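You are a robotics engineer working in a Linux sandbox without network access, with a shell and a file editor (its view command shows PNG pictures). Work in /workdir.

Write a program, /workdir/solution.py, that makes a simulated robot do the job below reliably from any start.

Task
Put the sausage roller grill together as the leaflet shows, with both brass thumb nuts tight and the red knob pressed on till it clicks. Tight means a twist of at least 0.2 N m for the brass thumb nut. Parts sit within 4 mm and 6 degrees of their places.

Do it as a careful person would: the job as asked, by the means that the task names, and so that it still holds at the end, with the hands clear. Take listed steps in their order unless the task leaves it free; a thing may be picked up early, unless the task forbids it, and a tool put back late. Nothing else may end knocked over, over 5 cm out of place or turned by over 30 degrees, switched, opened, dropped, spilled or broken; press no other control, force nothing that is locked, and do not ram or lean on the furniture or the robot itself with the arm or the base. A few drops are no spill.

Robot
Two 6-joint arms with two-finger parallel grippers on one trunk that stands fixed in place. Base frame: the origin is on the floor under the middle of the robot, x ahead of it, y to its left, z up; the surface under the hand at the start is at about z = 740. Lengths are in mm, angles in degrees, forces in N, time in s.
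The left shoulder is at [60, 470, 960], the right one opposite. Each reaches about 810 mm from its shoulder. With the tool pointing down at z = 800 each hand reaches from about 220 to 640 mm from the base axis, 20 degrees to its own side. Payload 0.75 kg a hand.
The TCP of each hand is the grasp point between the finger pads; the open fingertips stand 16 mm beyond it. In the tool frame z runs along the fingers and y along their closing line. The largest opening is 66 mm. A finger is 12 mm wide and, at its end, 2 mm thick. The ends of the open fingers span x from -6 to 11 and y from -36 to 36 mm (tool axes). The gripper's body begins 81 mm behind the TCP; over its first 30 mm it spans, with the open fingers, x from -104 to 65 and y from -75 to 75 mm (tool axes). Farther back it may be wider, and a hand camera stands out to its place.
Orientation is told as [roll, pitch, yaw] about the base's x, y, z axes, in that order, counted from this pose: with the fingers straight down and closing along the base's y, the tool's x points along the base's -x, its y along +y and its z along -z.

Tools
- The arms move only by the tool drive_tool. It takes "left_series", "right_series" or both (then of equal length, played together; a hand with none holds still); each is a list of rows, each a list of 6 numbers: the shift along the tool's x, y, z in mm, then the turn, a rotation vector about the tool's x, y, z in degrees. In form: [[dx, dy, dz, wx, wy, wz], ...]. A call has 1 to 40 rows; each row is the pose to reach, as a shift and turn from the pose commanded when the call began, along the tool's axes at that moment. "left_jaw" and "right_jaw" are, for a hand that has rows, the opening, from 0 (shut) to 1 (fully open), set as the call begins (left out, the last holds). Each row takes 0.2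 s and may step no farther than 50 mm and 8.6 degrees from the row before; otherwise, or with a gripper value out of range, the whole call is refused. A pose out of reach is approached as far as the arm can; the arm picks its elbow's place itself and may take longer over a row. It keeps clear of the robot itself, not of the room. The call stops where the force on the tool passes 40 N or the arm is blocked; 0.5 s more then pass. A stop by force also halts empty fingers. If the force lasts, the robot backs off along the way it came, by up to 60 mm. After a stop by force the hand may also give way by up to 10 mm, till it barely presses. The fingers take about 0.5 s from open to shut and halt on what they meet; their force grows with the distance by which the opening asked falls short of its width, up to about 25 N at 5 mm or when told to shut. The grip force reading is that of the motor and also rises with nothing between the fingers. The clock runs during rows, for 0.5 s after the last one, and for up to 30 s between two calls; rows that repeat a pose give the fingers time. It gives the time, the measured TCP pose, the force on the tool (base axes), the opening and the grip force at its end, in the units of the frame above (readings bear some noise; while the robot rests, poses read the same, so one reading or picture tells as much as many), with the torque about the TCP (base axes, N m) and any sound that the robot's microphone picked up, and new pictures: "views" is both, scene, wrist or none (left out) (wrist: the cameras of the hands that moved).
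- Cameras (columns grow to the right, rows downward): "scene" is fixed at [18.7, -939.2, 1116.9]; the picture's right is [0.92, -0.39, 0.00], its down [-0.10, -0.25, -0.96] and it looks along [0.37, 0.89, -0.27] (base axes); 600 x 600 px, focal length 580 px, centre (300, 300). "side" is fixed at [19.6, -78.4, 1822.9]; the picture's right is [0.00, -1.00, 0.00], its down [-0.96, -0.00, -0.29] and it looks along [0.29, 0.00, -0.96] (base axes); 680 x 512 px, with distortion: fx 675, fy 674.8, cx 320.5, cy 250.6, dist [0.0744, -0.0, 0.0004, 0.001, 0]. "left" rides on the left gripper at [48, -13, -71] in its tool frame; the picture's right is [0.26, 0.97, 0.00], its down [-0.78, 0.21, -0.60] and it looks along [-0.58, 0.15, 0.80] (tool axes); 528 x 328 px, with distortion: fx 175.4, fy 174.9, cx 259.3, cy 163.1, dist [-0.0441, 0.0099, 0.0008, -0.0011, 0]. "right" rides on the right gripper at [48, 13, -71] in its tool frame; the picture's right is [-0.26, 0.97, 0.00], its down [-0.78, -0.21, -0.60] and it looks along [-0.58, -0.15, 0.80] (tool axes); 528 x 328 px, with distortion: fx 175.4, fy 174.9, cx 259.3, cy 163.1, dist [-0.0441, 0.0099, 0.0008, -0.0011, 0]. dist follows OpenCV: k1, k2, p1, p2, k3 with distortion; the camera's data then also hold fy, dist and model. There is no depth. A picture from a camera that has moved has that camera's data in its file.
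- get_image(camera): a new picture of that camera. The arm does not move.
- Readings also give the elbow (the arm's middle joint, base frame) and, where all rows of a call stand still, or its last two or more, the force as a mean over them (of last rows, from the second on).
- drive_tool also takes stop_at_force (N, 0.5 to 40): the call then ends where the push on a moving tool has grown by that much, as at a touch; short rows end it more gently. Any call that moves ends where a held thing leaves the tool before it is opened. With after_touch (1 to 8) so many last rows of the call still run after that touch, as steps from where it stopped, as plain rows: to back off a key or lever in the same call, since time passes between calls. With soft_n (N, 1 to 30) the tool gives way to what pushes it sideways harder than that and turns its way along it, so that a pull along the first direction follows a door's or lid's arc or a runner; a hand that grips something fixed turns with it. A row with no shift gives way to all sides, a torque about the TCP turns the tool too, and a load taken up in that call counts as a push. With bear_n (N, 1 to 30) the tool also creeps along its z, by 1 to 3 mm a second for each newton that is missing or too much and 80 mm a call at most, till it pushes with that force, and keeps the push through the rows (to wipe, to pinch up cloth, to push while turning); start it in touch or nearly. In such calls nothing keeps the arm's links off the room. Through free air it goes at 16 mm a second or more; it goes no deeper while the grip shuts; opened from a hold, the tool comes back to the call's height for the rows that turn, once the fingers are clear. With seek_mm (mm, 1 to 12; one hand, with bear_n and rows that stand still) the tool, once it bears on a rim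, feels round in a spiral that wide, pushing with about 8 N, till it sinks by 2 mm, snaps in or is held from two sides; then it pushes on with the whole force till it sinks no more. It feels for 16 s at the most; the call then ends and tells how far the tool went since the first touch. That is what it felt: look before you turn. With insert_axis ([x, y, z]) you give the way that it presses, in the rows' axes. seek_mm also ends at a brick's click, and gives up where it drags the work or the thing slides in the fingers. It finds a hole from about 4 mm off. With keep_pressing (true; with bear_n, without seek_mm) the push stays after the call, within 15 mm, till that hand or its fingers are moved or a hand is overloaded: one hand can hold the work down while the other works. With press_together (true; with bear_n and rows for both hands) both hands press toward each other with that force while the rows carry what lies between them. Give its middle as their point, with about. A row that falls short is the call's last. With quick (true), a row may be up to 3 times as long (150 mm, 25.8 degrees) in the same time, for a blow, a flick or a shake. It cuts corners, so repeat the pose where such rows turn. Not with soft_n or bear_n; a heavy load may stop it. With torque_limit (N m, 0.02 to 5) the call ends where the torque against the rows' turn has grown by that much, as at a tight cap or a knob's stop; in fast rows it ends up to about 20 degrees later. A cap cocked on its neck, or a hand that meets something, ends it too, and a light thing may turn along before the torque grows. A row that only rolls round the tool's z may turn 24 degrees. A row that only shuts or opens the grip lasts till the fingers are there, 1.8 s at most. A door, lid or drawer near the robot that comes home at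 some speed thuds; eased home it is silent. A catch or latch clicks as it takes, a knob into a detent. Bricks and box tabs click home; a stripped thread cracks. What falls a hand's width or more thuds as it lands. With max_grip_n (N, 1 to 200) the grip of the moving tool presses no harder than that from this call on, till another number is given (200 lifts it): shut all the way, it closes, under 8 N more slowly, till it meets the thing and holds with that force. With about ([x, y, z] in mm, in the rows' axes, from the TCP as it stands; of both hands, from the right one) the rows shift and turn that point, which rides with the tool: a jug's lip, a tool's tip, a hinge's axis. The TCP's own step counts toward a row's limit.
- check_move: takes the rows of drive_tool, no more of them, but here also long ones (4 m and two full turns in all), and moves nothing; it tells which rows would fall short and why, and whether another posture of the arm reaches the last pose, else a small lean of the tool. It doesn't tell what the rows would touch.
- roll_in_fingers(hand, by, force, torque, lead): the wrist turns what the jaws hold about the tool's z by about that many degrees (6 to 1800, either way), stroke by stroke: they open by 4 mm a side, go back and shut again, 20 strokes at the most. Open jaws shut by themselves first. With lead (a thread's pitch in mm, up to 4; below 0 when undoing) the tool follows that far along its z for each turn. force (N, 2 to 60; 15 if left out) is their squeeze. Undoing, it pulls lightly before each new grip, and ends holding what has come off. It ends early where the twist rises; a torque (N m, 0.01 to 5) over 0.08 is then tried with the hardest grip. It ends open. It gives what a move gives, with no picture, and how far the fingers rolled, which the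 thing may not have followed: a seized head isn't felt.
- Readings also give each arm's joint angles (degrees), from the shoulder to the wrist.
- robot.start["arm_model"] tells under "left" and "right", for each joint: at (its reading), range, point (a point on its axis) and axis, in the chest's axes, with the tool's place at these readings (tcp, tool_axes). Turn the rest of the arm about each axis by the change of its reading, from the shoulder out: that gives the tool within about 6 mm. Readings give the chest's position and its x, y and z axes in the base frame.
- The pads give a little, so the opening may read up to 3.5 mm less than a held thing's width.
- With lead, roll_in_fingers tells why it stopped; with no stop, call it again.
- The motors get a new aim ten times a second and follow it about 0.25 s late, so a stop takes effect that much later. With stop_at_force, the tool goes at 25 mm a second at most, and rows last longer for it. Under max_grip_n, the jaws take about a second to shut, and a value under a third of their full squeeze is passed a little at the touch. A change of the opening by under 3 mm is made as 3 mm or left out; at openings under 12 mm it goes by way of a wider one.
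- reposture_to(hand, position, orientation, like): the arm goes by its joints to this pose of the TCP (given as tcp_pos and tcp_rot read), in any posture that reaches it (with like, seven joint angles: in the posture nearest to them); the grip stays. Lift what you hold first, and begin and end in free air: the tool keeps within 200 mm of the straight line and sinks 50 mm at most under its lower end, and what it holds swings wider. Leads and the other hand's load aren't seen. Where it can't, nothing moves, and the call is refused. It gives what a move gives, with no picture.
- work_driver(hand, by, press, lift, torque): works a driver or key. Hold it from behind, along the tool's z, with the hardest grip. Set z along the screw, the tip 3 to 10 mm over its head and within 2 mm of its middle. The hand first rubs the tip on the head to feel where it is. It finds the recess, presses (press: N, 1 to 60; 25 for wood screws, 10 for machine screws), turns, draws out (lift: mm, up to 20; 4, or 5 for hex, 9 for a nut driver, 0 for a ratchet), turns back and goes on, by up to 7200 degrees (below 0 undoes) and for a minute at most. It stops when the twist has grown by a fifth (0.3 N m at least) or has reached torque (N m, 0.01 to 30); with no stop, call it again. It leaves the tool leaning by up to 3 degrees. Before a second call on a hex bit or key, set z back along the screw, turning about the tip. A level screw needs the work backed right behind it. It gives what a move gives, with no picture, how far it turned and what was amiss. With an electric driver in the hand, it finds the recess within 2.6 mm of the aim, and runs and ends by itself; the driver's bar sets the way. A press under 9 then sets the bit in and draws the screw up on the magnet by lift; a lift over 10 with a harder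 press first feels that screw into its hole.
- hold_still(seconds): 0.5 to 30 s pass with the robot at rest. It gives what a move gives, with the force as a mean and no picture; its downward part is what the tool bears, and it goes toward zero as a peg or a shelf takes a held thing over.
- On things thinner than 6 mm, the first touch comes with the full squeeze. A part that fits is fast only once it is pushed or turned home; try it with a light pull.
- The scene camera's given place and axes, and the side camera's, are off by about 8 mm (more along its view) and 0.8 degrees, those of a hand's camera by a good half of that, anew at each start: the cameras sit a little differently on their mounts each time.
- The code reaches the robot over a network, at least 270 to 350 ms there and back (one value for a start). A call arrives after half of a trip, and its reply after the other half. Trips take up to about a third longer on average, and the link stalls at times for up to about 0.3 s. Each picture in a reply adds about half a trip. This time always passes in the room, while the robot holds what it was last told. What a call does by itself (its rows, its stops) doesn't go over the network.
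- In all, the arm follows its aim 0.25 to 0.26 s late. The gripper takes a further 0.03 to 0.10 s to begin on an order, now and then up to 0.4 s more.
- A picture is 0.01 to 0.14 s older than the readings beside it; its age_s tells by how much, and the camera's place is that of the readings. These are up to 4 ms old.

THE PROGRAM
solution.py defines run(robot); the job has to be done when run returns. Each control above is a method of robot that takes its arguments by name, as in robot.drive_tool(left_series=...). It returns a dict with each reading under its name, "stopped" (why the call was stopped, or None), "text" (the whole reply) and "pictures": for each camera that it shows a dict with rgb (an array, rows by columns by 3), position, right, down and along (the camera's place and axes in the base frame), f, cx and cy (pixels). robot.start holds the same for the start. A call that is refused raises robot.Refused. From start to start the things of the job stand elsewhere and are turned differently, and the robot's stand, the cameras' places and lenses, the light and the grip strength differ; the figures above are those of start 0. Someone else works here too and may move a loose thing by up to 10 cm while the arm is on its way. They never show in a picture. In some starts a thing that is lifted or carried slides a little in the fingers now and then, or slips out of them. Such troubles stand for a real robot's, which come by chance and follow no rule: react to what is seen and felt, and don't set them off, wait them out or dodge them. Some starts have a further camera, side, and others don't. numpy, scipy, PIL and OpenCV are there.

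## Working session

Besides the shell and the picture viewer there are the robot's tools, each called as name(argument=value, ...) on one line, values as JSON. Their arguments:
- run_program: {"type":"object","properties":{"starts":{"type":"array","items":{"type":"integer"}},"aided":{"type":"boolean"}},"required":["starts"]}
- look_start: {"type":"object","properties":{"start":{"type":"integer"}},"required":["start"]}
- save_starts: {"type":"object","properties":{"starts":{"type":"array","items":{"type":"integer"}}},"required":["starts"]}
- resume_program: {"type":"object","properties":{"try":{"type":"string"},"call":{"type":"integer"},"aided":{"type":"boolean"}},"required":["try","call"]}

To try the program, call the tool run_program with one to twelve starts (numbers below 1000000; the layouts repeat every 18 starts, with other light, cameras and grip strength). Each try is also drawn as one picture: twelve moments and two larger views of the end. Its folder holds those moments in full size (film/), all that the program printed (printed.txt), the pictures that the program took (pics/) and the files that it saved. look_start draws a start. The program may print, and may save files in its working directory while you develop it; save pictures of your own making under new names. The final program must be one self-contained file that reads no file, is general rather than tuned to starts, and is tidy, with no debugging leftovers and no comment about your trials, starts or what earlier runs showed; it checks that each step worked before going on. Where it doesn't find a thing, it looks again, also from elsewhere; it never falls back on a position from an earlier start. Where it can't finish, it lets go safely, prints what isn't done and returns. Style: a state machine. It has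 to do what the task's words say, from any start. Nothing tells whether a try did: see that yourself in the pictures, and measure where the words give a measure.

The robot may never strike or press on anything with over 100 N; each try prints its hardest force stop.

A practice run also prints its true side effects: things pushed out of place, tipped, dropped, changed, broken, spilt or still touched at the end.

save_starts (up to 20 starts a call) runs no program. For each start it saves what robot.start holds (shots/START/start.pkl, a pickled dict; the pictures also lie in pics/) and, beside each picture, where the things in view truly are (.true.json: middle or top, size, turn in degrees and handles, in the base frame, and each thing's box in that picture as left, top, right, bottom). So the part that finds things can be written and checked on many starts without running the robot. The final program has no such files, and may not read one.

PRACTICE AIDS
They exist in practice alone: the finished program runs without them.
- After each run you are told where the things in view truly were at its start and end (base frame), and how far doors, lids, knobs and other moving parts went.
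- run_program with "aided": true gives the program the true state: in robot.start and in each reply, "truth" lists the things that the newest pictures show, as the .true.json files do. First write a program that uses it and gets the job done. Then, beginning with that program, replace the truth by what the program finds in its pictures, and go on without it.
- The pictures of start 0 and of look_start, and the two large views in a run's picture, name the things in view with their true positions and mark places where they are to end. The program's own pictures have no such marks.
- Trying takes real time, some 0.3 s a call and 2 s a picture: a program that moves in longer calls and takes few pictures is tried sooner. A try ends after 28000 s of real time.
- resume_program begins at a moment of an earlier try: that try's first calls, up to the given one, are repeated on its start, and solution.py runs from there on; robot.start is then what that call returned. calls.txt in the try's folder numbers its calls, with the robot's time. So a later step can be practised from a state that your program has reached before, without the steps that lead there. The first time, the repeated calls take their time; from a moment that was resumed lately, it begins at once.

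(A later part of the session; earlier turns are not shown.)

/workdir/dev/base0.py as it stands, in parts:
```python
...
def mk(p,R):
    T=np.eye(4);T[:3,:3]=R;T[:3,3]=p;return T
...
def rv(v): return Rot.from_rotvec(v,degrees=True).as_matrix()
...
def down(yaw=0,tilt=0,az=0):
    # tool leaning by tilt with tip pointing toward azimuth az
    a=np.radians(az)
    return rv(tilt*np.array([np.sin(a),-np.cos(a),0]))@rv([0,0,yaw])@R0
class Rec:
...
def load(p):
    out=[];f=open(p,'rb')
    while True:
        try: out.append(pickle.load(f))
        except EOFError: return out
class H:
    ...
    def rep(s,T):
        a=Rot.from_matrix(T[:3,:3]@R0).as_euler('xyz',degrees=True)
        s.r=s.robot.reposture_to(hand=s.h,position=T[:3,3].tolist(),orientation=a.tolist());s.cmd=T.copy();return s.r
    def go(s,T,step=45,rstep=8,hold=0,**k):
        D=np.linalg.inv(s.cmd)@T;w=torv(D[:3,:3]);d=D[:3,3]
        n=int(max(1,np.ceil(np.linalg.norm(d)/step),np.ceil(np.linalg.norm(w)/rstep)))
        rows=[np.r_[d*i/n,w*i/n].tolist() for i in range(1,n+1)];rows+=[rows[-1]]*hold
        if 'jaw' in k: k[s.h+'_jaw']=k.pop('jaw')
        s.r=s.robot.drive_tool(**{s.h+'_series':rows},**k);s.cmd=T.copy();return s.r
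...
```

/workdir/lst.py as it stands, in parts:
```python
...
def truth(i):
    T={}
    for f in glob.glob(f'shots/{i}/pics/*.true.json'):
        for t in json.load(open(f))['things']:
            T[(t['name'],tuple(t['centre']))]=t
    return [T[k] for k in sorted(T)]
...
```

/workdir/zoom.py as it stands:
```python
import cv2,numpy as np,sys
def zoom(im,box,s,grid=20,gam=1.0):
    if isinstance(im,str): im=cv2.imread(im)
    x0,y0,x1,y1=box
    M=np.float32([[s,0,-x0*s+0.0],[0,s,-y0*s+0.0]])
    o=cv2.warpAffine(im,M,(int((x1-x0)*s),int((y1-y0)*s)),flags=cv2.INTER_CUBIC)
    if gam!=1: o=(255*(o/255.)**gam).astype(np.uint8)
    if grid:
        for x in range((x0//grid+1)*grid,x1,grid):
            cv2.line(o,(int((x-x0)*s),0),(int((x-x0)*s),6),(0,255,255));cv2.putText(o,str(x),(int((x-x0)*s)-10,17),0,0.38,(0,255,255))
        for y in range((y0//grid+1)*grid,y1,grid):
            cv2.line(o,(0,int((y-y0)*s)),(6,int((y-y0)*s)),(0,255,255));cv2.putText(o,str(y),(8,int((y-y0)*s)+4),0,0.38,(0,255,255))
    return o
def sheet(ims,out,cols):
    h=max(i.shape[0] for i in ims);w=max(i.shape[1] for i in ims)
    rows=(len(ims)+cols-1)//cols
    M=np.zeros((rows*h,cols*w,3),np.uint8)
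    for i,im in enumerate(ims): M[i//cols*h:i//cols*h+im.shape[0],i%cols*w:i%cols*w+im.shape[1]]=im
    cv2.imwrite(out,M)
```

View /workdir/tmp/a.png

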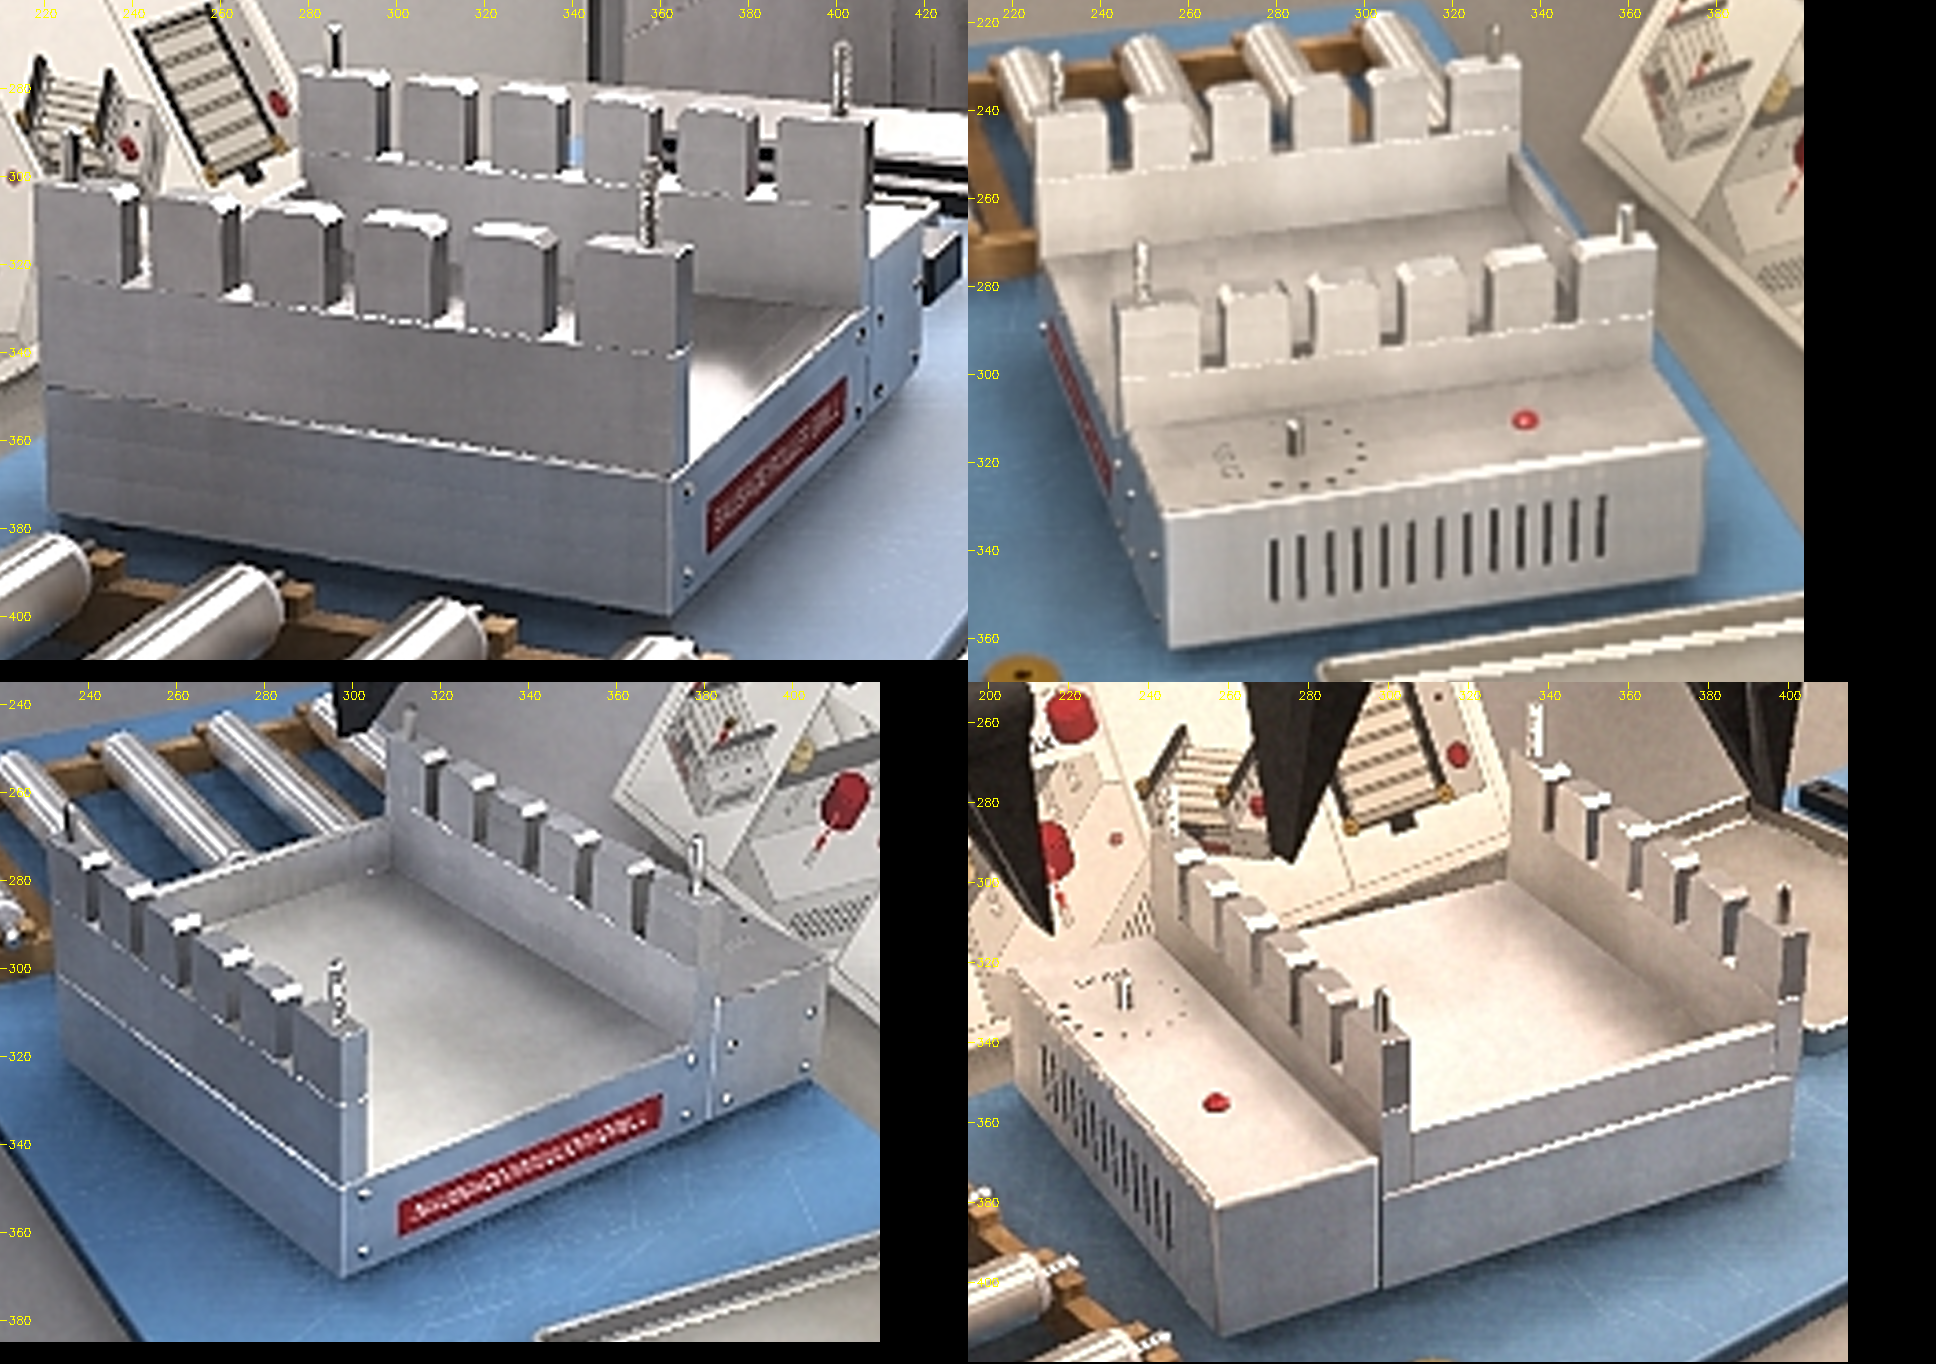

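```bash
cd /workdir
cat > dev/ba0.py <<'E'
import sys;sys.path[:0]=['/workdir','/workdir/dev']
from base0 import *;from lst import truth
from scipy.optimize import least_squares
par=dict(zf=40,zs=78,zt=105,tw=14,yr=-50,zc=52,xs=-88,xp=88,zp=120,zl=58,lx=50,ly=-93,sx=-40,sy=-93,zsp=64,v0=-60,v1=60,vz0=12,vz1=38,l0=100,l1=-30,lz0=12,lz1=28,s0=-69,s1=-59,pitch=32)
W=123.5
obs={3:((210,260),4.4,(0,0),"""100,W,0:47,513;-100,W,0:669,615;-100,W,zf:670,478;100,W,zf:44,388;-100,W,zs:674,354;-100,W,zt:677,252;100,W,zt:34,188;-100,W-tw,zt:693,245;xs,W-tw/2,132:652,157;xs,W-tw/2,zt:650,246;xs,yr-tw/2,132:843,42;xs,yr-tw/2,zt:841,116;-100,yr,zt:866,125;100,yr,zt:300,74;xp,W-tw/2,zp:70,131;xp,yr-tw/2,zp:335,27;-100,-W,zc:920,212;-100,l0,lz1:709,497;-100,l0,lz0:707,553;-100,l1,lz1:847,377;-100,l1,lz0:843,423;s1,W,zs:551,339;s0,W,zs:576,342;s1+pitch,W,zs:431,322;s0+pitch,W,zs:460,325;s1+4*pitch,W,zs:123,284;s0+4*pitch,W,zs:148,287"""),
4:((210,215),4.4,(968,0),"""-100,-W,zc:1167,516;100,-W,zc:1703,439;-100,-W,0:1170,648;100,-W,0:1698,570;100,yr-tw,zc:1651,366;-100,yr-tw,zc:1128,432;lx,ly,zc+1:1525,419;sx,sy,zsp:1294,423;sx,sy,zc:1294,452;v0,-W,vz1:1274,539;v0,-W,vz0:1274,600;v1,-W,vz1:1603,495;v1,-W,vz0:1601,556;-100,yr-tw,zt:1121,310;100,yr-tw,zt:1656,246;xs,yr-tw/2,132:1142,241;xp,yr-tw/2,zp:1626,205;xs,W-tw/2,132:1056,53;xp,W-tw/2,zp:1495,27"""),
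14:((220,235),4.4,(0,682),"""-100,W,0:344,1277;-100,W,zf:343,1187;-100,W,zt:343,1037;100,W,0:65,1066;-100,l0,lz1:399,1199;-100,l0,lz0:399,1236;-100,l1,lz1:661,1094;-100,l1,lz0:660,1128;xs,W-tw/2,132:336,961;xs,yr-tw/2,132:697,836;97,yr,zl:386,820;-100,-W,zc:826,960;-100,-W,0:819,1079;-100,yr-tw,0:709,1118"""),
10:((195,250),4.0,(968,682),"""100,-W,0:1222,1336;100,-W,zc:1218,1203;100,yr-tw,zc:1376,1157;100,yr-tw,0:1379,1289;100,W,0:1790,1163;100,W-tw,zl:1774,1023;100,yr,zl:1411,1133;lx,ly,zc+1:1216,1102;sx,sy,zsp:1123,978;xp,yr-tw/2,zp:1383,989;xp,W-tw/2,zp:1784,886;xs,W-tw/2,132:1535,704;100,yr-tw,zt:1383,1041;100,yr,zt:1411,1036""")}
names=list(par);cams=[]
for s in obs:
    p=pickle.load(open(f'shots/{s}/start.pkl','rb'))['pictures']['scene'];b=[t for t in truth(s) if 'body' in t['name']][0]
    Tb=mk([b['centre'][0],b['centre'][1],752],rv([0,0,b['yaw']+90]));Tc=mk(p['position'],np.c_[p['right'],p['down'],p['along']])
    cams.append((p,np.linalg.inv(Tc)@Tb))
def res(x):
    d=dict(zip(names,x),W=W);out=[]
    for k,(s,(o,sc,off,txt)) in enumerate(obs.items()):
        p,T=cams[k];e=x[len(names)+6*k:][:6];T=mk(e[:3],rv(e[3:]))@T;out+=list(e/np.r_[10,10,10,1,1,1]*.5)
        for it in txt.split(';'):
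            a,b=it.split(':');P=T[:3,:3]@np.array(eval(a,d),float)+T[:3,3];uv=(np.array(eval(b))-off)/sc+o
            out+=list(P[:2]/P[2]*p['f']+[p['cx'],p['cy']]-uv)
    return np.array(out)
r=least_squares(res,np.r_[list(par.values()),np.zeros(24)],loss='soft_l1',f_scale=.5)
print({k:round(float(v),1) for k,v in zip(names,r.x)},np.std(r.fun),r.x[len(names):].reshape(4,6).round(1))
E
python3 dev/ba0.py; python3 -c "
from zoom import *
sheet([zoom('shots/3/pics/000_scene.png',(60,360,400,520),2.8),zoom('shots/13/pics/000_scene.png',(130,380,470,560),2.8),zoom('shots/0/pics/000_scene.png',(250,360,570,500),3),zoom('shots/14/pics/000_scene.png',(260,350,570,520),3)],'tmp/a.png',2)
"
```

```text
{'zf': 41.8, 'zs': 77.1, 'zt': 104.6, 'tw': 12.6, 'yr': -48.3, 'zc': 57.1, 'xs': -90.5, 'xp': 91.2, 'zp': 120.1, 'zl': 66.6, 'lx': 39.9, 'ly': -96.3, 'sx': -46.3, 'sy': -95.9, 'zsp': 69.9, 'v0': -61.0, 'v1': 61.6, 'vz0': 14.1, 'vz1': 39.7, 'l0': 95.5, 'l1': -34.1, 'lz0': 9.7, 'lz1': 25.8, 's0': -71.2, 's1': -63.1, 'pitch': 33.6} 0.6016909624216786 [[ 2.5 -6.3  5.6  0.3  0.9 -0.3]
 [-5.5 -3.  23.9  0.5  0.5 -0.2]
 [-5.8 -2.7 18.5 -0.5  0.8  0.2]
 [-1.5 -3.2 16.5  0.  -0.1  0.1]]
```

View /workdir/tmp/a.png

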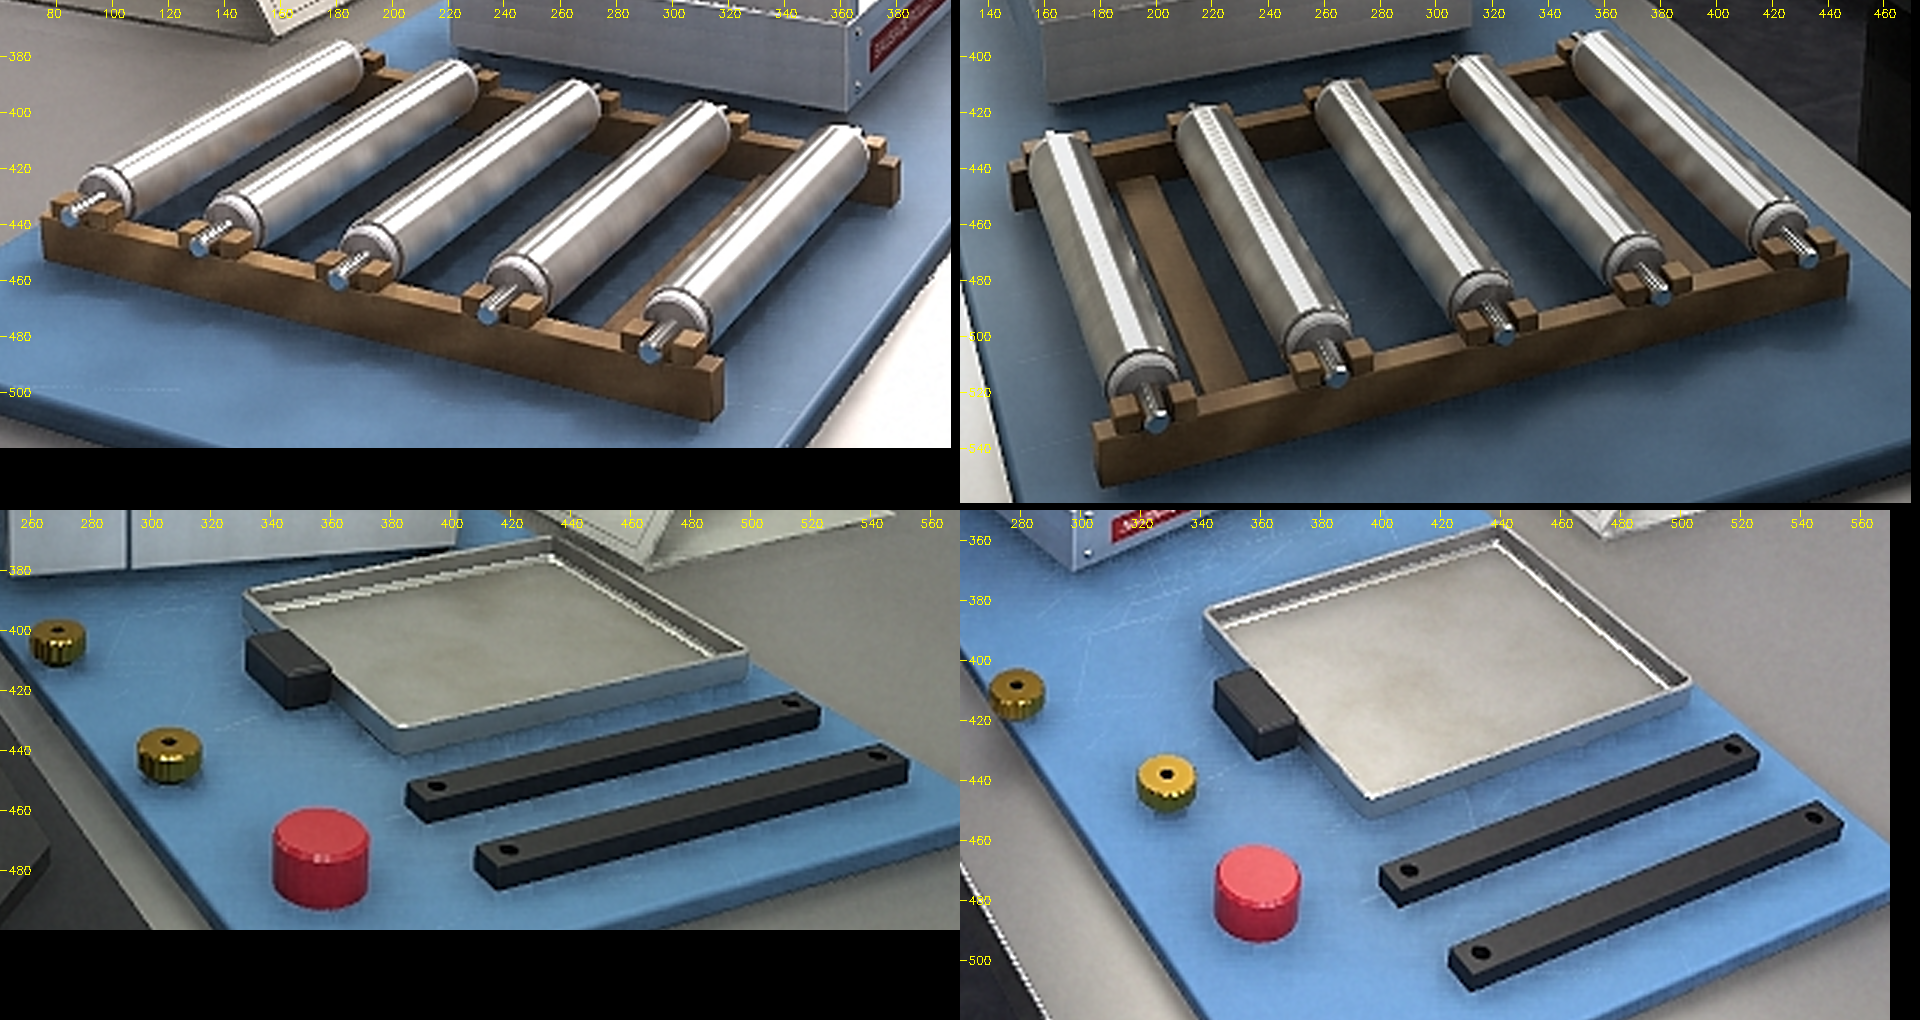

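```bash
cd /workdir; cat > solution.py <<'E'
import sys;sys.path.insert(0,'/workdir/dev')
from base0 import *
def run(robot):
    robot=Rec(robot)
    R=H(robot,'right');L=H(robot,'left')
    L.rep(mk([300,420,1000],down(0,-15)))
    R.rep(mk([330,-400,1000],down(0,-15)))
    robot.get_image(camera='scene');robot.get_image(camera='side')
    for A in (R,L):
        for j in (1,.75,.5,.25,0,1):
            A.go(A.cmd,hold=3,jaw=j,views='wrist')
    for p,yaw,tilt,az in [([400,-300,1020],0,-20,0),([420,-150,1020],0,-20,0),([380,-50,1000],0,0,0),([380,-50,960],0,0,0),([380,-50,1000],0,0,0),([380,-50,1000],45,0,0),([380,-50,1000],90,0,0),([380,-50,1000],135,0,0),([380,-50,1000],0,0,0),([380,-50,1000],-60,0,0),([380,-150,960],-60,0,0),([380,-150,960],0,0,0),([480,-150,960],0,0,0),([480,-50,960],0,25,45),([380,40,960],0,30,60),([380,-100,960],90,45,90),([380,-250,960],90,0,0),([400,-300,860],90,0,0),([400,-300,860],0,0,0),([400,-300,820],0,0,0),([400,-300,860],0,0,0),([400,-420,830],0,0,0),([500,-420,830],0,0,0),([330,-400,850],0,-25,0),([330,-400,850],0,25,0),([330,-400,1000],0,0,0)]:
        R.go(mk(p,down(yaw,tilt,az)),hold=1,views='wrist')
    for p,yaw,tilt,az in [([400,300,1020],0,-20,0),([400,150,1000],0,0,0),([380,50,1000],0,0,0),([380,50,1000],-90,0,0),([380,50,960],-90,45,-90),([420,215,960],-90,0,0),([420,215,850],-90,0,0),([520,215,850],-90,20,0),([420,215,850],90,0,0),([420,215,900],0,0,0)]:
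        L.go(mk(p,down(yaw,tilt,az)),hold=1,views='wrist')
E
```

```text
(no output)
```

run_program(starts=[1,6,15,23])

```text
start 1: the program ran to its end; ended at 113 s after 52 calls; force stops 0; side effects: none; picture: runs/005_start1/film.png
truly, at the start (base frame, mm): roller grill body middle [520.0, -61.0, 818.0], turned -90.0 degrees; grease pan middle [548.0, -295.0, 762.0], turned -90.0 degrees; steel roller middle [395.0, 215.0, 774.0], turned -90.0 degrees; steel roller middle [453.0, 215.0, 774.0], turned -90.0 degrees; steel roller middle [511.0, 215.0, 774.0], turned -90.0 degrees; steel roller middle [569.0, 215.0, 774.0], turned -90.0 degrees; steel roller middle [627.0, 215.0, 774.0], turned -90.0 degrees; black keeper bar middle [550.0, -412.0, 757.0], turned -90.0 degrees; black keeper bar middle [550.0, -462.0, 757.0], turned -90.0 degrees; brass thumb nut middle [362.0, -126.0, 760.0], turned 179.0 degrees; brass thumb nut middle [366.0, -383.0, 760.0], turned -99.0 degrees; red heat knob middle [370.0, -442.0, 763.0], turned -14.0 degrees; blue prep board middle [510.0, -60.0, 746.0], turned -90.0 degrees; roller cradle middle [510.0, 215.0, 764.0], turned -90.0 degrees
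truly, at the end (base frame, mm): roller grill body middle [520.0, -61.0, 818.0], turned -90.0 degrees; grease pan middle [548.0, -295.0, 762.0], turned -90.0 degrees; steel roller middle [395.0, 215.0, 774.0], turned -90.0 degrees; steel roller middle [453.0, 215.0, 774.0], turned -90.0 degrees; steel roller middle [511.0, 215.0, 774.0], turned -90.0 degrees; steel roller middle [569.0, 215.0, 774.0], turned -90.0 degrees; steel roller middle [627.0, 215.0, 774.0], turned -90.0 degrees; black keeper bar middle [550.0, -412.0, 757.0], turned -90.0 degrees; black keeper bar middle [550.0, -462.0, 757.0], turned -90.0 degrees; brass thumb nut middle [362.0, -126.0, 760.0], turned 179.0 degrees; brass thumb nut middle [366.0, -383.0, 760.0], turned -99.0 degrees; red heat knob middle [370.0, -442.0, 763.0], turned -14.0 degrees; roller cradle middle [510.0, 215.0, 764.0], turned -90.0 degrees; blue prep board middle [510.0, -60.0, 746.0], turned -90.0 degrees

start 6: the program ran to its end; ended at 117 s after 52 calls; force stops 0; side effects: none; picture: runs/005_start6/film.png
truly, at the start (base frame, mm): roller grill body middle [468.0, -72.0, 818.0], turned -90.0 degrees; grease pan middle [498.0, -295.0, 762.0], turned -90.0 degrees; steel roller middle [345.0, 215.0, 774.0], turned -90.0 degrees; steel roller middle [403.0, 215.0, 774.0], turned -90.0 degrees; steel roller middle [461.0, 215.0, 774.0], turned -90.0 degrees; steel roller middle [519.0, 215.0, 774.0], turned -90.0 degrees; steel roller middle [577.0, 215.0, 774.0], turned -90.0 degrees; black keeper bar middle [500.0, -412.0, 757.0], turned -90.0 degrees; black keeper bar middle [500.0, -462.0, 757.0], turned -90.0 degrees; brass thumb nut middle [322.0, -138.0, 760.0], turned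 -174.0 degrees; brass thumb nut middle [341.0, -343.0, 760.0], turned -19.0 degrees; red heat knob middle [345.0, -438.0, 763.0], turned 130.0 degrees; blue prep board middle [460.0, -60.0, 746.0], turned -90.0 degrees; roller cradle middle [460.0, 215.0, 764.0], turned -90.0 degrees
truly, at the end (base frame, mm): roller grill body middle [468.0, -72.0, 818.0], turned -90.0 degrees; grease pan middle [498.0, -295.0, 762.0], turned -90.0 degrees; steel roller middle [345.0, 215.0, 774.0], turned -90.0 degrees; steel roller middle [403.0, 215.0, 774.0], turned -90.0 degrees; steel roller middle [461.0, 215.0, 774.0], turned -90.0 degrees; steel roller middle [519.0, 215.0, 774.0], turned -90.0 degrees; steel roller middle [577.0, 215.0, 774.0], turned -90.0 degrees; black keeper bar middle [500.0, -412.0, 757.0], turned -90.0 degrees; black keeper bar middle [500.0, -462.0, 757.0], turned -90.0 degrees; brass thumb nut middle [322.0, -138.0, 760.0], turned -174.0 degrees; brass thumb nut middle [341.0, -343.0, 760.0], turned -19.0 degrees; red heat knob middle [345.0, -438.0, 763.0], turned 130.0 degrees; roller cradle middle [460.0, 215.0, 764.0], turned -90.0 degrees; blue prep board middle [460.0, -60.0, 746.0], turned -90.0 degrees; roller grill leaflet middle [766.0, 19.0, 873.0], turned -93.0 degrees

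start 15: the program ran to its end; ended at 116 s after 52 calls; force stops 0; side effects: none; picture: runs/005_start15/film.png
truly, at the start (base frame, mm): roller grill body middle [470.0, -111.0, 818.0], turned -90.0 degrees; grease pan middle [498.0, -345.0, 762.0], turned -90.0 degrees; steel roller middle [345.0, 165.0, 774.0], turned -90.0 degrees; steel roller middle [403.0, 165.0, 774.0], turned -90.0 degrees; steel roller middle [461.0, 165.0, 774.0], turned -90.0 degrees; steel roller middle [519.0, 165.0, 774.0], turned -90.0 degrees; steel roller middle [577.0, 165.0, 774.0], turned -90.0 degrees; black keeper bar middle [500.0, -462.0, 757.0], turned -90.0 degrees; black keeper bar middle [500.0, -512.0, 757.0], turned -90.0 degrees; brass thumb nut middle [306.0, -206.0, 760.0], turned -54.0 degrees; brass thumb nut middle [339.0, -498.0, 760.0], turned -157.0 degrees; red heat knob middle [320.0, -426.0, 763.0], turned -163.0 degrees; roller cradle middle [460.0, 165.0, 764.0], turned -90.0 degrees; blue prep board middle [460.0, -110.0, 746.0], turned -90.0 degrees
truly, at the end (base frame, mm): roller grill body middle [470.0, -111.0, 818.0], turned -90.0 degrees; grease pan middle [498.0, -345.0, 762.0], turned -90.0 degrees; steel roller middle [345.0, 165.0, 774.0], turned -90.0 degrees; steel roller middle [403.0, 165.0, 774.0], turned -90.0 degrees; steel roller middle [461.0, 165.0, 774.0], turned -90.0 degrees; steel roller middle [519.0, 165.0, 774.0], turned -90.0 degrees; steel roller middle [577.0, 165.0, 774.0], turned -90.0 degrees; black keeper bar middle [500.0, -462.0, 757.0], turned -90.0 degrees; black keeper bar middle [500.0, -512.0, 757.0], turned -90.0 degrees; brass thumb nut middle [306.0, -206.0, 760.0],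 turned -54.0 degrees; brass thumb nut middle [339.0, -498.0, 760.0], turned -157.0 degrees; red heat knob middle [320.0, -426.0, 763.0], turned -163.0 degrees; roller cradle middle [460.0, 165.0, 764.0], turned -90.0 degrees; blue prep board middle [460.0, -110.0, 746.0], turned -90.0 degrees; roller grill leaflet middle [741.0, -72.0, 873.0], turned -88.0 degrees

start 23: the program ran to its end; ended at 117 s after 52 calls; force stops 0; side effects: none; picture: runs/005_start23/film.png
truly, at the start (base frame, mm): roller grill body middle [420.0, -61.0, 818.0], turned -90.0 degrees; grease pan middle [448.0, -295.0, 762.0], turned -90.0 degrees; steel roller middle [295.0, 215.0, 774.0], turned -90.0 degrees; steel roller middle [353.0, 215.0, 774.0], turned -90.0 degrees; steel roller middle [411.0, 215.0, 774.0], turned -90.0 degrees; steel roller middle [469.0, 215.0, 774.0], turned -90.0 degrees; steel roller middle [527.0, 215.0, 774.0], turned -90.0 degrees; black keeper bar middle [450.0, -412.0, 757.0], turned -90.0 degrees; black keeper bar middle [450.0, -462.0, 757.0], turned -90.0 degrees; brass thumb nut middle [270.0, -159.0, 760.0], turned -76.0 degrees; brass thumb nut middle [292.0, -320.0, 760.0], turned -90.0 degrees; red heat knob middle [312.0, -415.0, 763.0], turned -120.0 degrees; roller cradle middle [410.0, 215.0, 764.0], turned -90.0 degrees; blue prep board middle [410.0, -60.0, 746.0], turned -90.0 degrees; roller grill leaflet middle [698.0, -105.0, 873.0], turned -92.0 degrees
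truly, at the end (base frame, mm): roller grill body middle [420.0, -61.0, 818.0], turned -90.0 degrees; grease pan middle [448.0, -295.0, 762.0], turned -90.0 degrees; steel roller middle [295.0, 215.0, 774.0], turned -90.0 degrees; steel roller middle [353.0, 215.0, 774.0], turned -90.0 degrees; steel roller middle [411.0, 215.0, 774.0], turned -90.0 degrees; steel roller middle [469.0, 215.0, 774.0], turned -90.0 degrees; steel roller middle [527.0, 215.0, 774.0], turned -90.0 degrees; black keeper bar middle [450.0, -412.0, 757.0], turned -90.0 degrees; black keeper bar middle [450.0, -462.0, 757.0], turned -90.0 degrees; brass thumb nut middle [270.0, -159.0, 760.0], turned -76.0 degrees; brass thumb nut middle [292.0, -320.0, 760.0], turned -90.0 degrees; red heat knob middle [312.0, -415.0, 763.0], turned -120.0 degrees; roller cradle middle [410.0, 215.0, 764.0], turned -90.0 degrees; blue prep board middle [410.0, -60.0, 746.0], turned -90.0 degrees; roller grill leaflet middle [698.0, -105.0, 873.0], turned -92.0 degrees
```

```bash
ls /workdir/runs
```

```text
002_start1
003_start5
004_start5
005_start1
005_start15
005_start23
005_start6
```

```bash
cd /workdir; mkdir -p src; cat > src/a_geometry.py <<'E'
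"""Puts the sausage roller grill together: pan, five rollers, two keeper bars, two thumb nuts, knob.

The hand cameras match edge models of the parts to every picture. One filter keeps the poses of the
parts and the errors of the arms, so all moves are planned in true coordinates. Units: mm and degrees.
"""
import itertools

import cv2
import numpy as np
from scipy.spatial import ConvexHull
from scipy.spatial.transform import Rotation

# ---------------------------------------------------------------- geometry

X, Y, Z = np.eye(3)
DOWN = np.diag([-1.0, 1.0, -1.0])
RAD = np.pi / 180


def unit(v):
    v = np.asarray(v, float)
    return v / np.maximum(np.linalg.norm(v, axis=-1, keepdims=True), 1e-12)


def norm(v):
    return float(np.linalg.norm(v))


def turn(vector):
    """The rotation matrix of a rotation vector."""
    return cv2.Rodrigues(np.asarray(vector, float) * RAD)[0]


def turn_vector(rotation):
    return Rotation.from_matrix(rotation[:3, :3]).as_rotvec(degrees=True)


def frame(position=(0, 0, 0), rotation=None):
    pose = np.eye(4)
    pose[:3, 3] = position
    if rotation is not None:
        pose[:3, :3] = rotation
    return pose


def flat(x, y, z, yaw=0.0):
    return frame((x, y, z), turn(yaw * Z))


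def inverse(pose):
    return frame(-pose[:3, :3].T @ pose[:3, 3], pose[:3, :3].T)


def apply(pose, points):
    return np.asarray(points, float) @ pose[:3, :3].T + pose[:3, 3]


def shifted(pose, shift):
    return frame(pose[:3, 3] + shift, pose[:3, :3])


def nudged(pose, twist):
    """The pose after a shift and a turn about its own origin, both along the outer axes."""
    return frame(pose[:3, 3] + twist[:3], turn(twist[3:]) @ pose[:3, :3])


def difference(pose, start):
    """The twist with which nudged() takes start to pose."""
    return np.r_[pose[:3, 3] - start[:3, 3], turn_vector(pose[:3, :3] @ start[:3, :3].T)]


def yaw_of(pose):
    return float(np.degrees(np.arctan2(pose[1, 0], pose[0, 0])))


def heading(angle):
    return np.array([np.cos(angle * RAD), np.sin(angle * RAD), 0.0])


def wrap(angle):
    return (angle + 180) % 360 - 180


def angle_between(a, b):
    return float(np.degrees(np.arccos(np.clip(unit(a) @ unit(b), -1, 1))))


def swing(a, b):
    """The least rotation that takes direction a to direction b."""
    axis = np.cross(a, b)
    return turn((unit(axis) if norm(axis) > 1e-9 else across(a)[0]) * angle_between(a, b))


def across(axis):
    """Two unit vectors at right angles to the axis and to each other."""
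    first = unit(np.cross(X if abs(unit(axis)[0]) < 0.9 else Y, axis))
    return first, np.cross(unit(axis), first)
E
cat > src/b_shapes.py <<'E'


# ---------------------------------------------------------------- shapes

NOTHING, STEEL, BLUE, BLACK, BRASS, RED, WOOD, INK = range(8)
COLOURS = np.array([[140, 140, 140], [150, 150, 150], [70, 112, 160], [42, 42, 44], [170, 130, 35],
                    [170, 45, 55], [115, 82, 48], [40, 40, 40]], float)
BORDER, DARK_LINE = 0, 1


class Shape:
    """Convex solids, and the edges, rods and printed marks that a camera can see on them."""

    def __init__(self):
        self.solids, self.curves, self.rods, self.dots = [], [], [], []

    def solid(self, corners, material):
        corners = np.asarray(corners, float)
        planes = np.unique(ConvexHull(corners).equations.round(7), axis=0)
        middle = (corners.min(0) + corners.max(0)) / 2
        self.solids.append((planes, material, middle, np.linalg.norm(corners - middle, axis=1).max()))

    def line(self, a, b, kind=BORDER, inside=NOTHING, step=1.5):
        a, b = np.asarray(a, float), np.asarray(b, float)
        count = max(1, int(norm(b - a) / step + 0.37))
        share = (np.arange(count)[:, None] + 0.5) / count
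        self.curves.append((a + share * (b - a), np.tile((b - a) / count, (count, 1)), kind, inside))

    def loop(self, corners, inside=NOTHING):
        for a, b in zip(corners, np.roll(corners, -1, axis=0)):
            self.line(a, b, inside=inside)

    def ring(self, centre, axis, radius, inside=NOTHING, count=32):
        u, v = across(axis)
        angle = np.arange(count)[:, None] * 2 * np.pi / count
        along = (v * np.cos(angle) - u * np.sin(angle)) * radius * 2 * np.pi / count
        self.curves.append((centre + radius * (u * np.cos(angle) + v * np.sin(angle)), along, BORDER, inside))

    def prism(self, base, shift, material, edges=True):
        base = np.asarray(base, float)
        self.solid(np.r_[base, base + shift], material)
        if edges:
            self.loop(base)
            self.loop(base + shift)
            for corner in base:
                self.line(corner, corner + shift)

    def box(self, xs, ys, zs, material, edges=True):
        base = [(xs[0], ys[0], zs[0]), (xs[1], ys[0], zs[0]), (xs[1], ys[1], zs[0]), (xs[0], ys[1], zs[0])]
        self.prism(base, (zs[1] - zs[0]) * Z, material, edges)

    def rod(self, a, b, radius, material, rings=(True, True)):
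        a, b = np.asarray(a, float), np.asarray(b, float)
        u, v = across(b - a)
        angle = np.arange(16)[:, None] * np.pi / 8
        self.prism(a + radius * (u * np.cos(angle) + v * np.sin(angle)), b - a, material, edges=False)
        self.rods.append((a, b, radius))
        for end in itertools.compress((a, b), rings):
            self.ring(end, b - a, radius, count=48 if radius > 10 else 16)

    def finish(self):
        self.points = np.concatenate([c[0] for c in self.curves])
        self.steps = np.concatenate([c[1] for c in self.curves])
        self.kinds = np.concatenate([np.full(len(c[0]), c[2]) for c in self.curves])
        self.insides = np.concatenate([np.full(len(c[0]), c[3]) for c in self.curves])
        return self

    def outline(self, eye):
        """Points on all edges as seen from the eye, their steps, kinds and the colour to their left."""
        points, steps = [self.points], [self.steps]
        for a, b, radius in self.rods:
            axis = unit(b - a)
            toward = eye - a - axis * ((eye - a) @ axis)
            near = min(radius / max(norm(toward), 1e-6), 1.0)
            count = max(1, int(norm(b - a) / 1.5 + 0.37))
            share = (np.arange(count)[:, None] + 0.5) / count
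            for side in (-1, 1):
                out = near * unit(toward) + side * np.sqrt(1 - near ** 2) * np.cross(axis, unit(toward))
                points.append(a + share * (b - a) + radius * out)
                steps.append(np.tile((b - a) / count, (count, 1)))
        points, steps = np.concatenate(points), np.concatenate(steps)
        more = np.zeros(len(points) - len(self.points), int)
        return points, steps, np.r_[self.kinds, more], np.r_[self.insides, more]

    def cast(self, eye, rays):
        """How many ray lengths each ray goes until it meets the shape, and the material there."""
        depth, material = np.full(len(rays), np.inf), np.zeros(len(rays), int)
        lengths = (rays ** 2).sum(1)
        for planes, stuff, middle, radius in self.solids:
            offset = middle - eye
            close = np.flatnonzero(offset @ offset - (rays @ offset) ** 2 / lengths < radius ** 2)
            if not len(close):
                continue
            slope = rays[close] @ planes[:, :3].T
            slope[slope == 0] = 1e-12
            reach = -(planes[:, :3] @ eye + planes[:, 3]) / slope
            enter = np.where(slope < 0, reach, -np.inf).max(1)
            leave = np.where(slope > 0, reach, np.inf).min(1)
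            hit = (enter < leave) & (enter > 0) & (enter < depth[close])
            depth[close[hit]], material[close[hit]] = enter[hit], stuff
        return depth, material
E
cat > dev/parts.py <<'E'
G=dict(W=123.5,D=100,zf=42,zs=77,zt=105,tw=12.6,yr=-48.3,zc=57,xs=90.5,zp=120,zst=132,zl=66.6,tl=3,lx=40,ly=-96,sx=-46.3,sy=-96,zsp=70,v0=61,vz0=14,vz1=39.7,l0=95.5,l1=-34,lz0=9.7,lz1=25.8,slot=4.2,pitch=33.6,cx=3,cz=3,rs=3,rp=3,rsp=3,rd=24,a0=15,rl=4,
 pw=77.5,px0=-83,px1=107,ph=20,pt=2.5,hw=22,hz0=2,hz1=19,hx=-107,
 rr=12.5,rb=73,rc=11.5,rce=77,rpin=3.5,rle=94,
 bw=8,bh=11,bhx=90.5,bhr=4,nr=13.2,nz=5,nh=16,nb=7,nhr=3.3,kr=18,kh=22,
 cy0=80,cy1=90,cl=135,ch=18,ch2=25,cg=5,cb=8,cxx=87,cxw=7,cxh=6,bev=0)
def body_shape(g):
    g=type('g',(),g);s=Shape();W,D=g.W,g.D
    s.box((-D,D),(g.yr-g.tw,W),(0,g.zf),STEEL,False)
    s.box((-D,D),(-W,g.yr-g.tw),(0,g.zc),STEEL,False)
    s.box((D-g.tl,D),(g.yr,W-g.tw),(g.zf,g.zl),STEEL)
    s.loop(np.array([(-D,-W,0),(D,-W,0),(D,W,0),(-D,W,0)]))
    s.loop(np.array([(-D,-W,g.zc),(D,-W,g.zc),(D,g.yr-g.tw,g.zc),(-D,g.yr-g.tw,g.zc)]))
    s.line((-D,g.yr,g.zf),(-D,W-g.tw,g.zf))
    slots=g.pitch*np.arange(-2,3)
    for x in (-D,D):
        s.line((x,-W,0),(x,-W,g.zc));s.line((x,W,0),(x,W,g.zt));s.line((x,W-g.tw,g.zf),(x,W-g.tw,g.zt));s.line((x,g.yr,g.zf),(x,g.yr,g.zt));s.line((x,g.yr-g.tw,g.zc),(x,g.yr-g.tw,g.zt))
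    for y0,y1 in ((g.yr-g.tw,g.yr),(W-g.tw,W)):
        s.box((-D,D),(y0,y1),(g.zf,g.zs),STEEL,False)
        top=[(-D,g.zt)]
        for x in slots: top+=[(x-g.slot-g.cx,g.zt),(x-g.slot,g.zt-g.cz),(x-g.slot,g.zs),(x+g.slot,g.zs),(x+g.slot,g.zt-g.cz),(x+g.slot+g.cx,g.zt)]
        top+=[(D,g.zt)]
        for (xa,za),(xb,zb) in zip(top,top[1:]):
            for y in (y0,y1): s.line((xa,y,za),(xb,y,zb))
        for x,z in top: s.line((x,y0,z),(x,y1,z))
        ring=[(-D,g.zs)]+top+[(D,g.zs)]
        for tooth in np.split(np.array(ring),range(5,34,6)):
            s.prism([(x,y0,z) for x,z in tooth],(y1-y0)*Y,STEEL,False)
        y=(y0+y1)/2
        s.rod((-g.xs,y,g.zt),(-g.xs,y,g.zst),g.rs,STEEL,(False,True))
        s.rod((g.xs,y,g.zt),(g.xs,y,g.zp),g.rp,STEEL,(False,True))
    s.line((-D,g.yr,g.zf),(D,g.yr,g.zf));s.line((-D,W-g.tw,g.zf),(D,W-g.tw,g.zf))
    s.rod((g.sx,g.sy,g.zc),(g.sx,g.sy,g.zsp),g.rsp,STEEL,(False,True))
    s.ring(np.array((g.lx,g.ly,g.zc+1)),Z,g.rl,RED,16)
    for a in np.linspace(90+g.a0,-90-g.a0,11):
        p=np.array((g.sx,g.sy,g.zc))+g.rd*heading(a)
        for d in (heading(a),heading(a+90)): s.line(p-d*5,p+d*5,DARK_LINE,step=10)
    for x in np.linspace(-g.v0,g.v0,13): s.line((x,-W,g.vz0),(x,-W,g.vz1),DARK_LINE,step=8)
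    s.loop(np.array([(-D,g.l0,g.lz0),(-D,g.l1,g.lz0),(-D,g.l1,g.lz1),(-D,g.l0,g.lz1)]),RED)
    return s.finish()
def board_shape(g):
    s=Shape();s.box((-160,160),(-440,440),(-12,0),BLUE,False)
    for z in (0,-12):
        c=np.array([(-160,-440,z),(160,-440,z),(160,440,z),(-160,440,z)])
        for a,b in zip(c,np.roll(c,-1,0)): s.line(a,b,step=3)
    return s.finish()
def pan_shape(g):
    g=type('g',(),g);s=Shape()
    xs,ys=(g.px0,g.px1),(-g.pw,g.pw)
    s.box(xs,ys,(0,2),STEEL,False)
    for a in ((g.px0,g.px0+g.pt),(g.px1-g.pt,g.px1)): s.box(a,ys,(0,g.ph),STEEL,False)
    for a in ((-g.pw,-g.pw+g.pt),(g.pw-g.pt,g.pw)): s.box(xs,a,(0,g.ph),STEEL,False)
    c=np.array([(g.px0,-g.pw,0),(g.px1,-g.pw,0),(g.px1,g.pw,0),(g.px0,g.pw,0)])
    for z in (0,g.ph):
        for a,b in zip(c,np.roll(c,-1,0)):
            d=unit(b-a)*5;s.line(a+d+z*Z,b-d+z*Z)
    s.box((g.hx,g.px0),(-g.hw,g.hw),(g.hz0,g.hz1),BLACK)
    return s.finish()
def roller_shape(g):
    g=type('g',(),g);s=Shape()
    s.rod(-g.rb*Y,g.rb*Y,g.rr,STEEL)
    for e in (-Y,Y):
        s.rod(g.rb*e,g.rce*e,g.rc,STEEL,(False,True));s.rod(g.rce*e,g.rle*e,g.rpin,STEEL,(False,True))
    return s.finish()
def bar_shape(g):
    g=type('g',(),g);s=Shape()
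    s.box((-100,100),(-g.bw,g.bw),(0,g.bh),BLACK)
    for x in (-g.bhx,g.bhx): s.ring(np.array((x,0,g.bh)),Z,g.bhr,INK,20)
    return s.finish()
def nut_shape(g):
    g=type('g',(),g);s=Shape()
    s.rod(g.nz*Z,g.nh*Z,g.nr,BRASS);s.rod(0*Z,g.nz*Z,g.nb,BRASS,(True,False));s.ring(g.nh*Z,Z,g.nhr,INK,16)
    return s.finish()
def knob_shape(g):
    g=type('g',(),g);s=Shape()
    s.rod(0*Z,g.kh*Z,g.kr,RED)
    return s.finish()
def cradle_shape(g):
    g=type('g',(),g);s=Shape()
    for ys in ((g.cy0,g.cy1),(-g.cy1,-g.cy0)):
        s.box((-g.cl,g.cl),ys,(0,g.ch),WOOD)
        for x in 1+58*np.arange(-2,3):
            for a in ((x-g.cg-g.cb,x-g.cg),(x+g.cg,x+g.cg+g.cb)): s.box(a,ys,(g.ch,g.ch2),WOOD)
    for x in (-g.cxx,g.cxx): s.box((x-g.cxw,x+g.cxw),(-g.cy0,g.cy0),(0,g.cxh),WOOD)
    return s.finish()
BUILD={'body':body_shape,'board':board_shape,'pan':pan_shape,'roller':roller_shape,'bar':bar_shape,'nut':nut_shape,'knob':knob_shape,'cradle':cradle_shape}
E
python3 -c "
import sys;sys.path[:0]=['dev']
from base0 import *;from zoom import *
ims=[]
for s in (1,15):
  L=load(f'runs/005_start{s}/log.pkl')
  P=[(r['pictures']['right'],r['right_gripper_width']) for n,k,r in L if 'right_jaw' in k]
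  print([w for p,w in P])
  for p,w in P[0:5:4]: ims.append(zoom(p['rgb'][...,::-1].copy(),(0,90,528,328),1.85,gam=.5))
sheet(ims,'tmp/a.png',2)
"
```

```text
[66.0, 50.1, 33.0, 17.1, 0.0, 65.4]
[66.0, 50.1, 33.0, 16.0, 0.0, 66.0]
```

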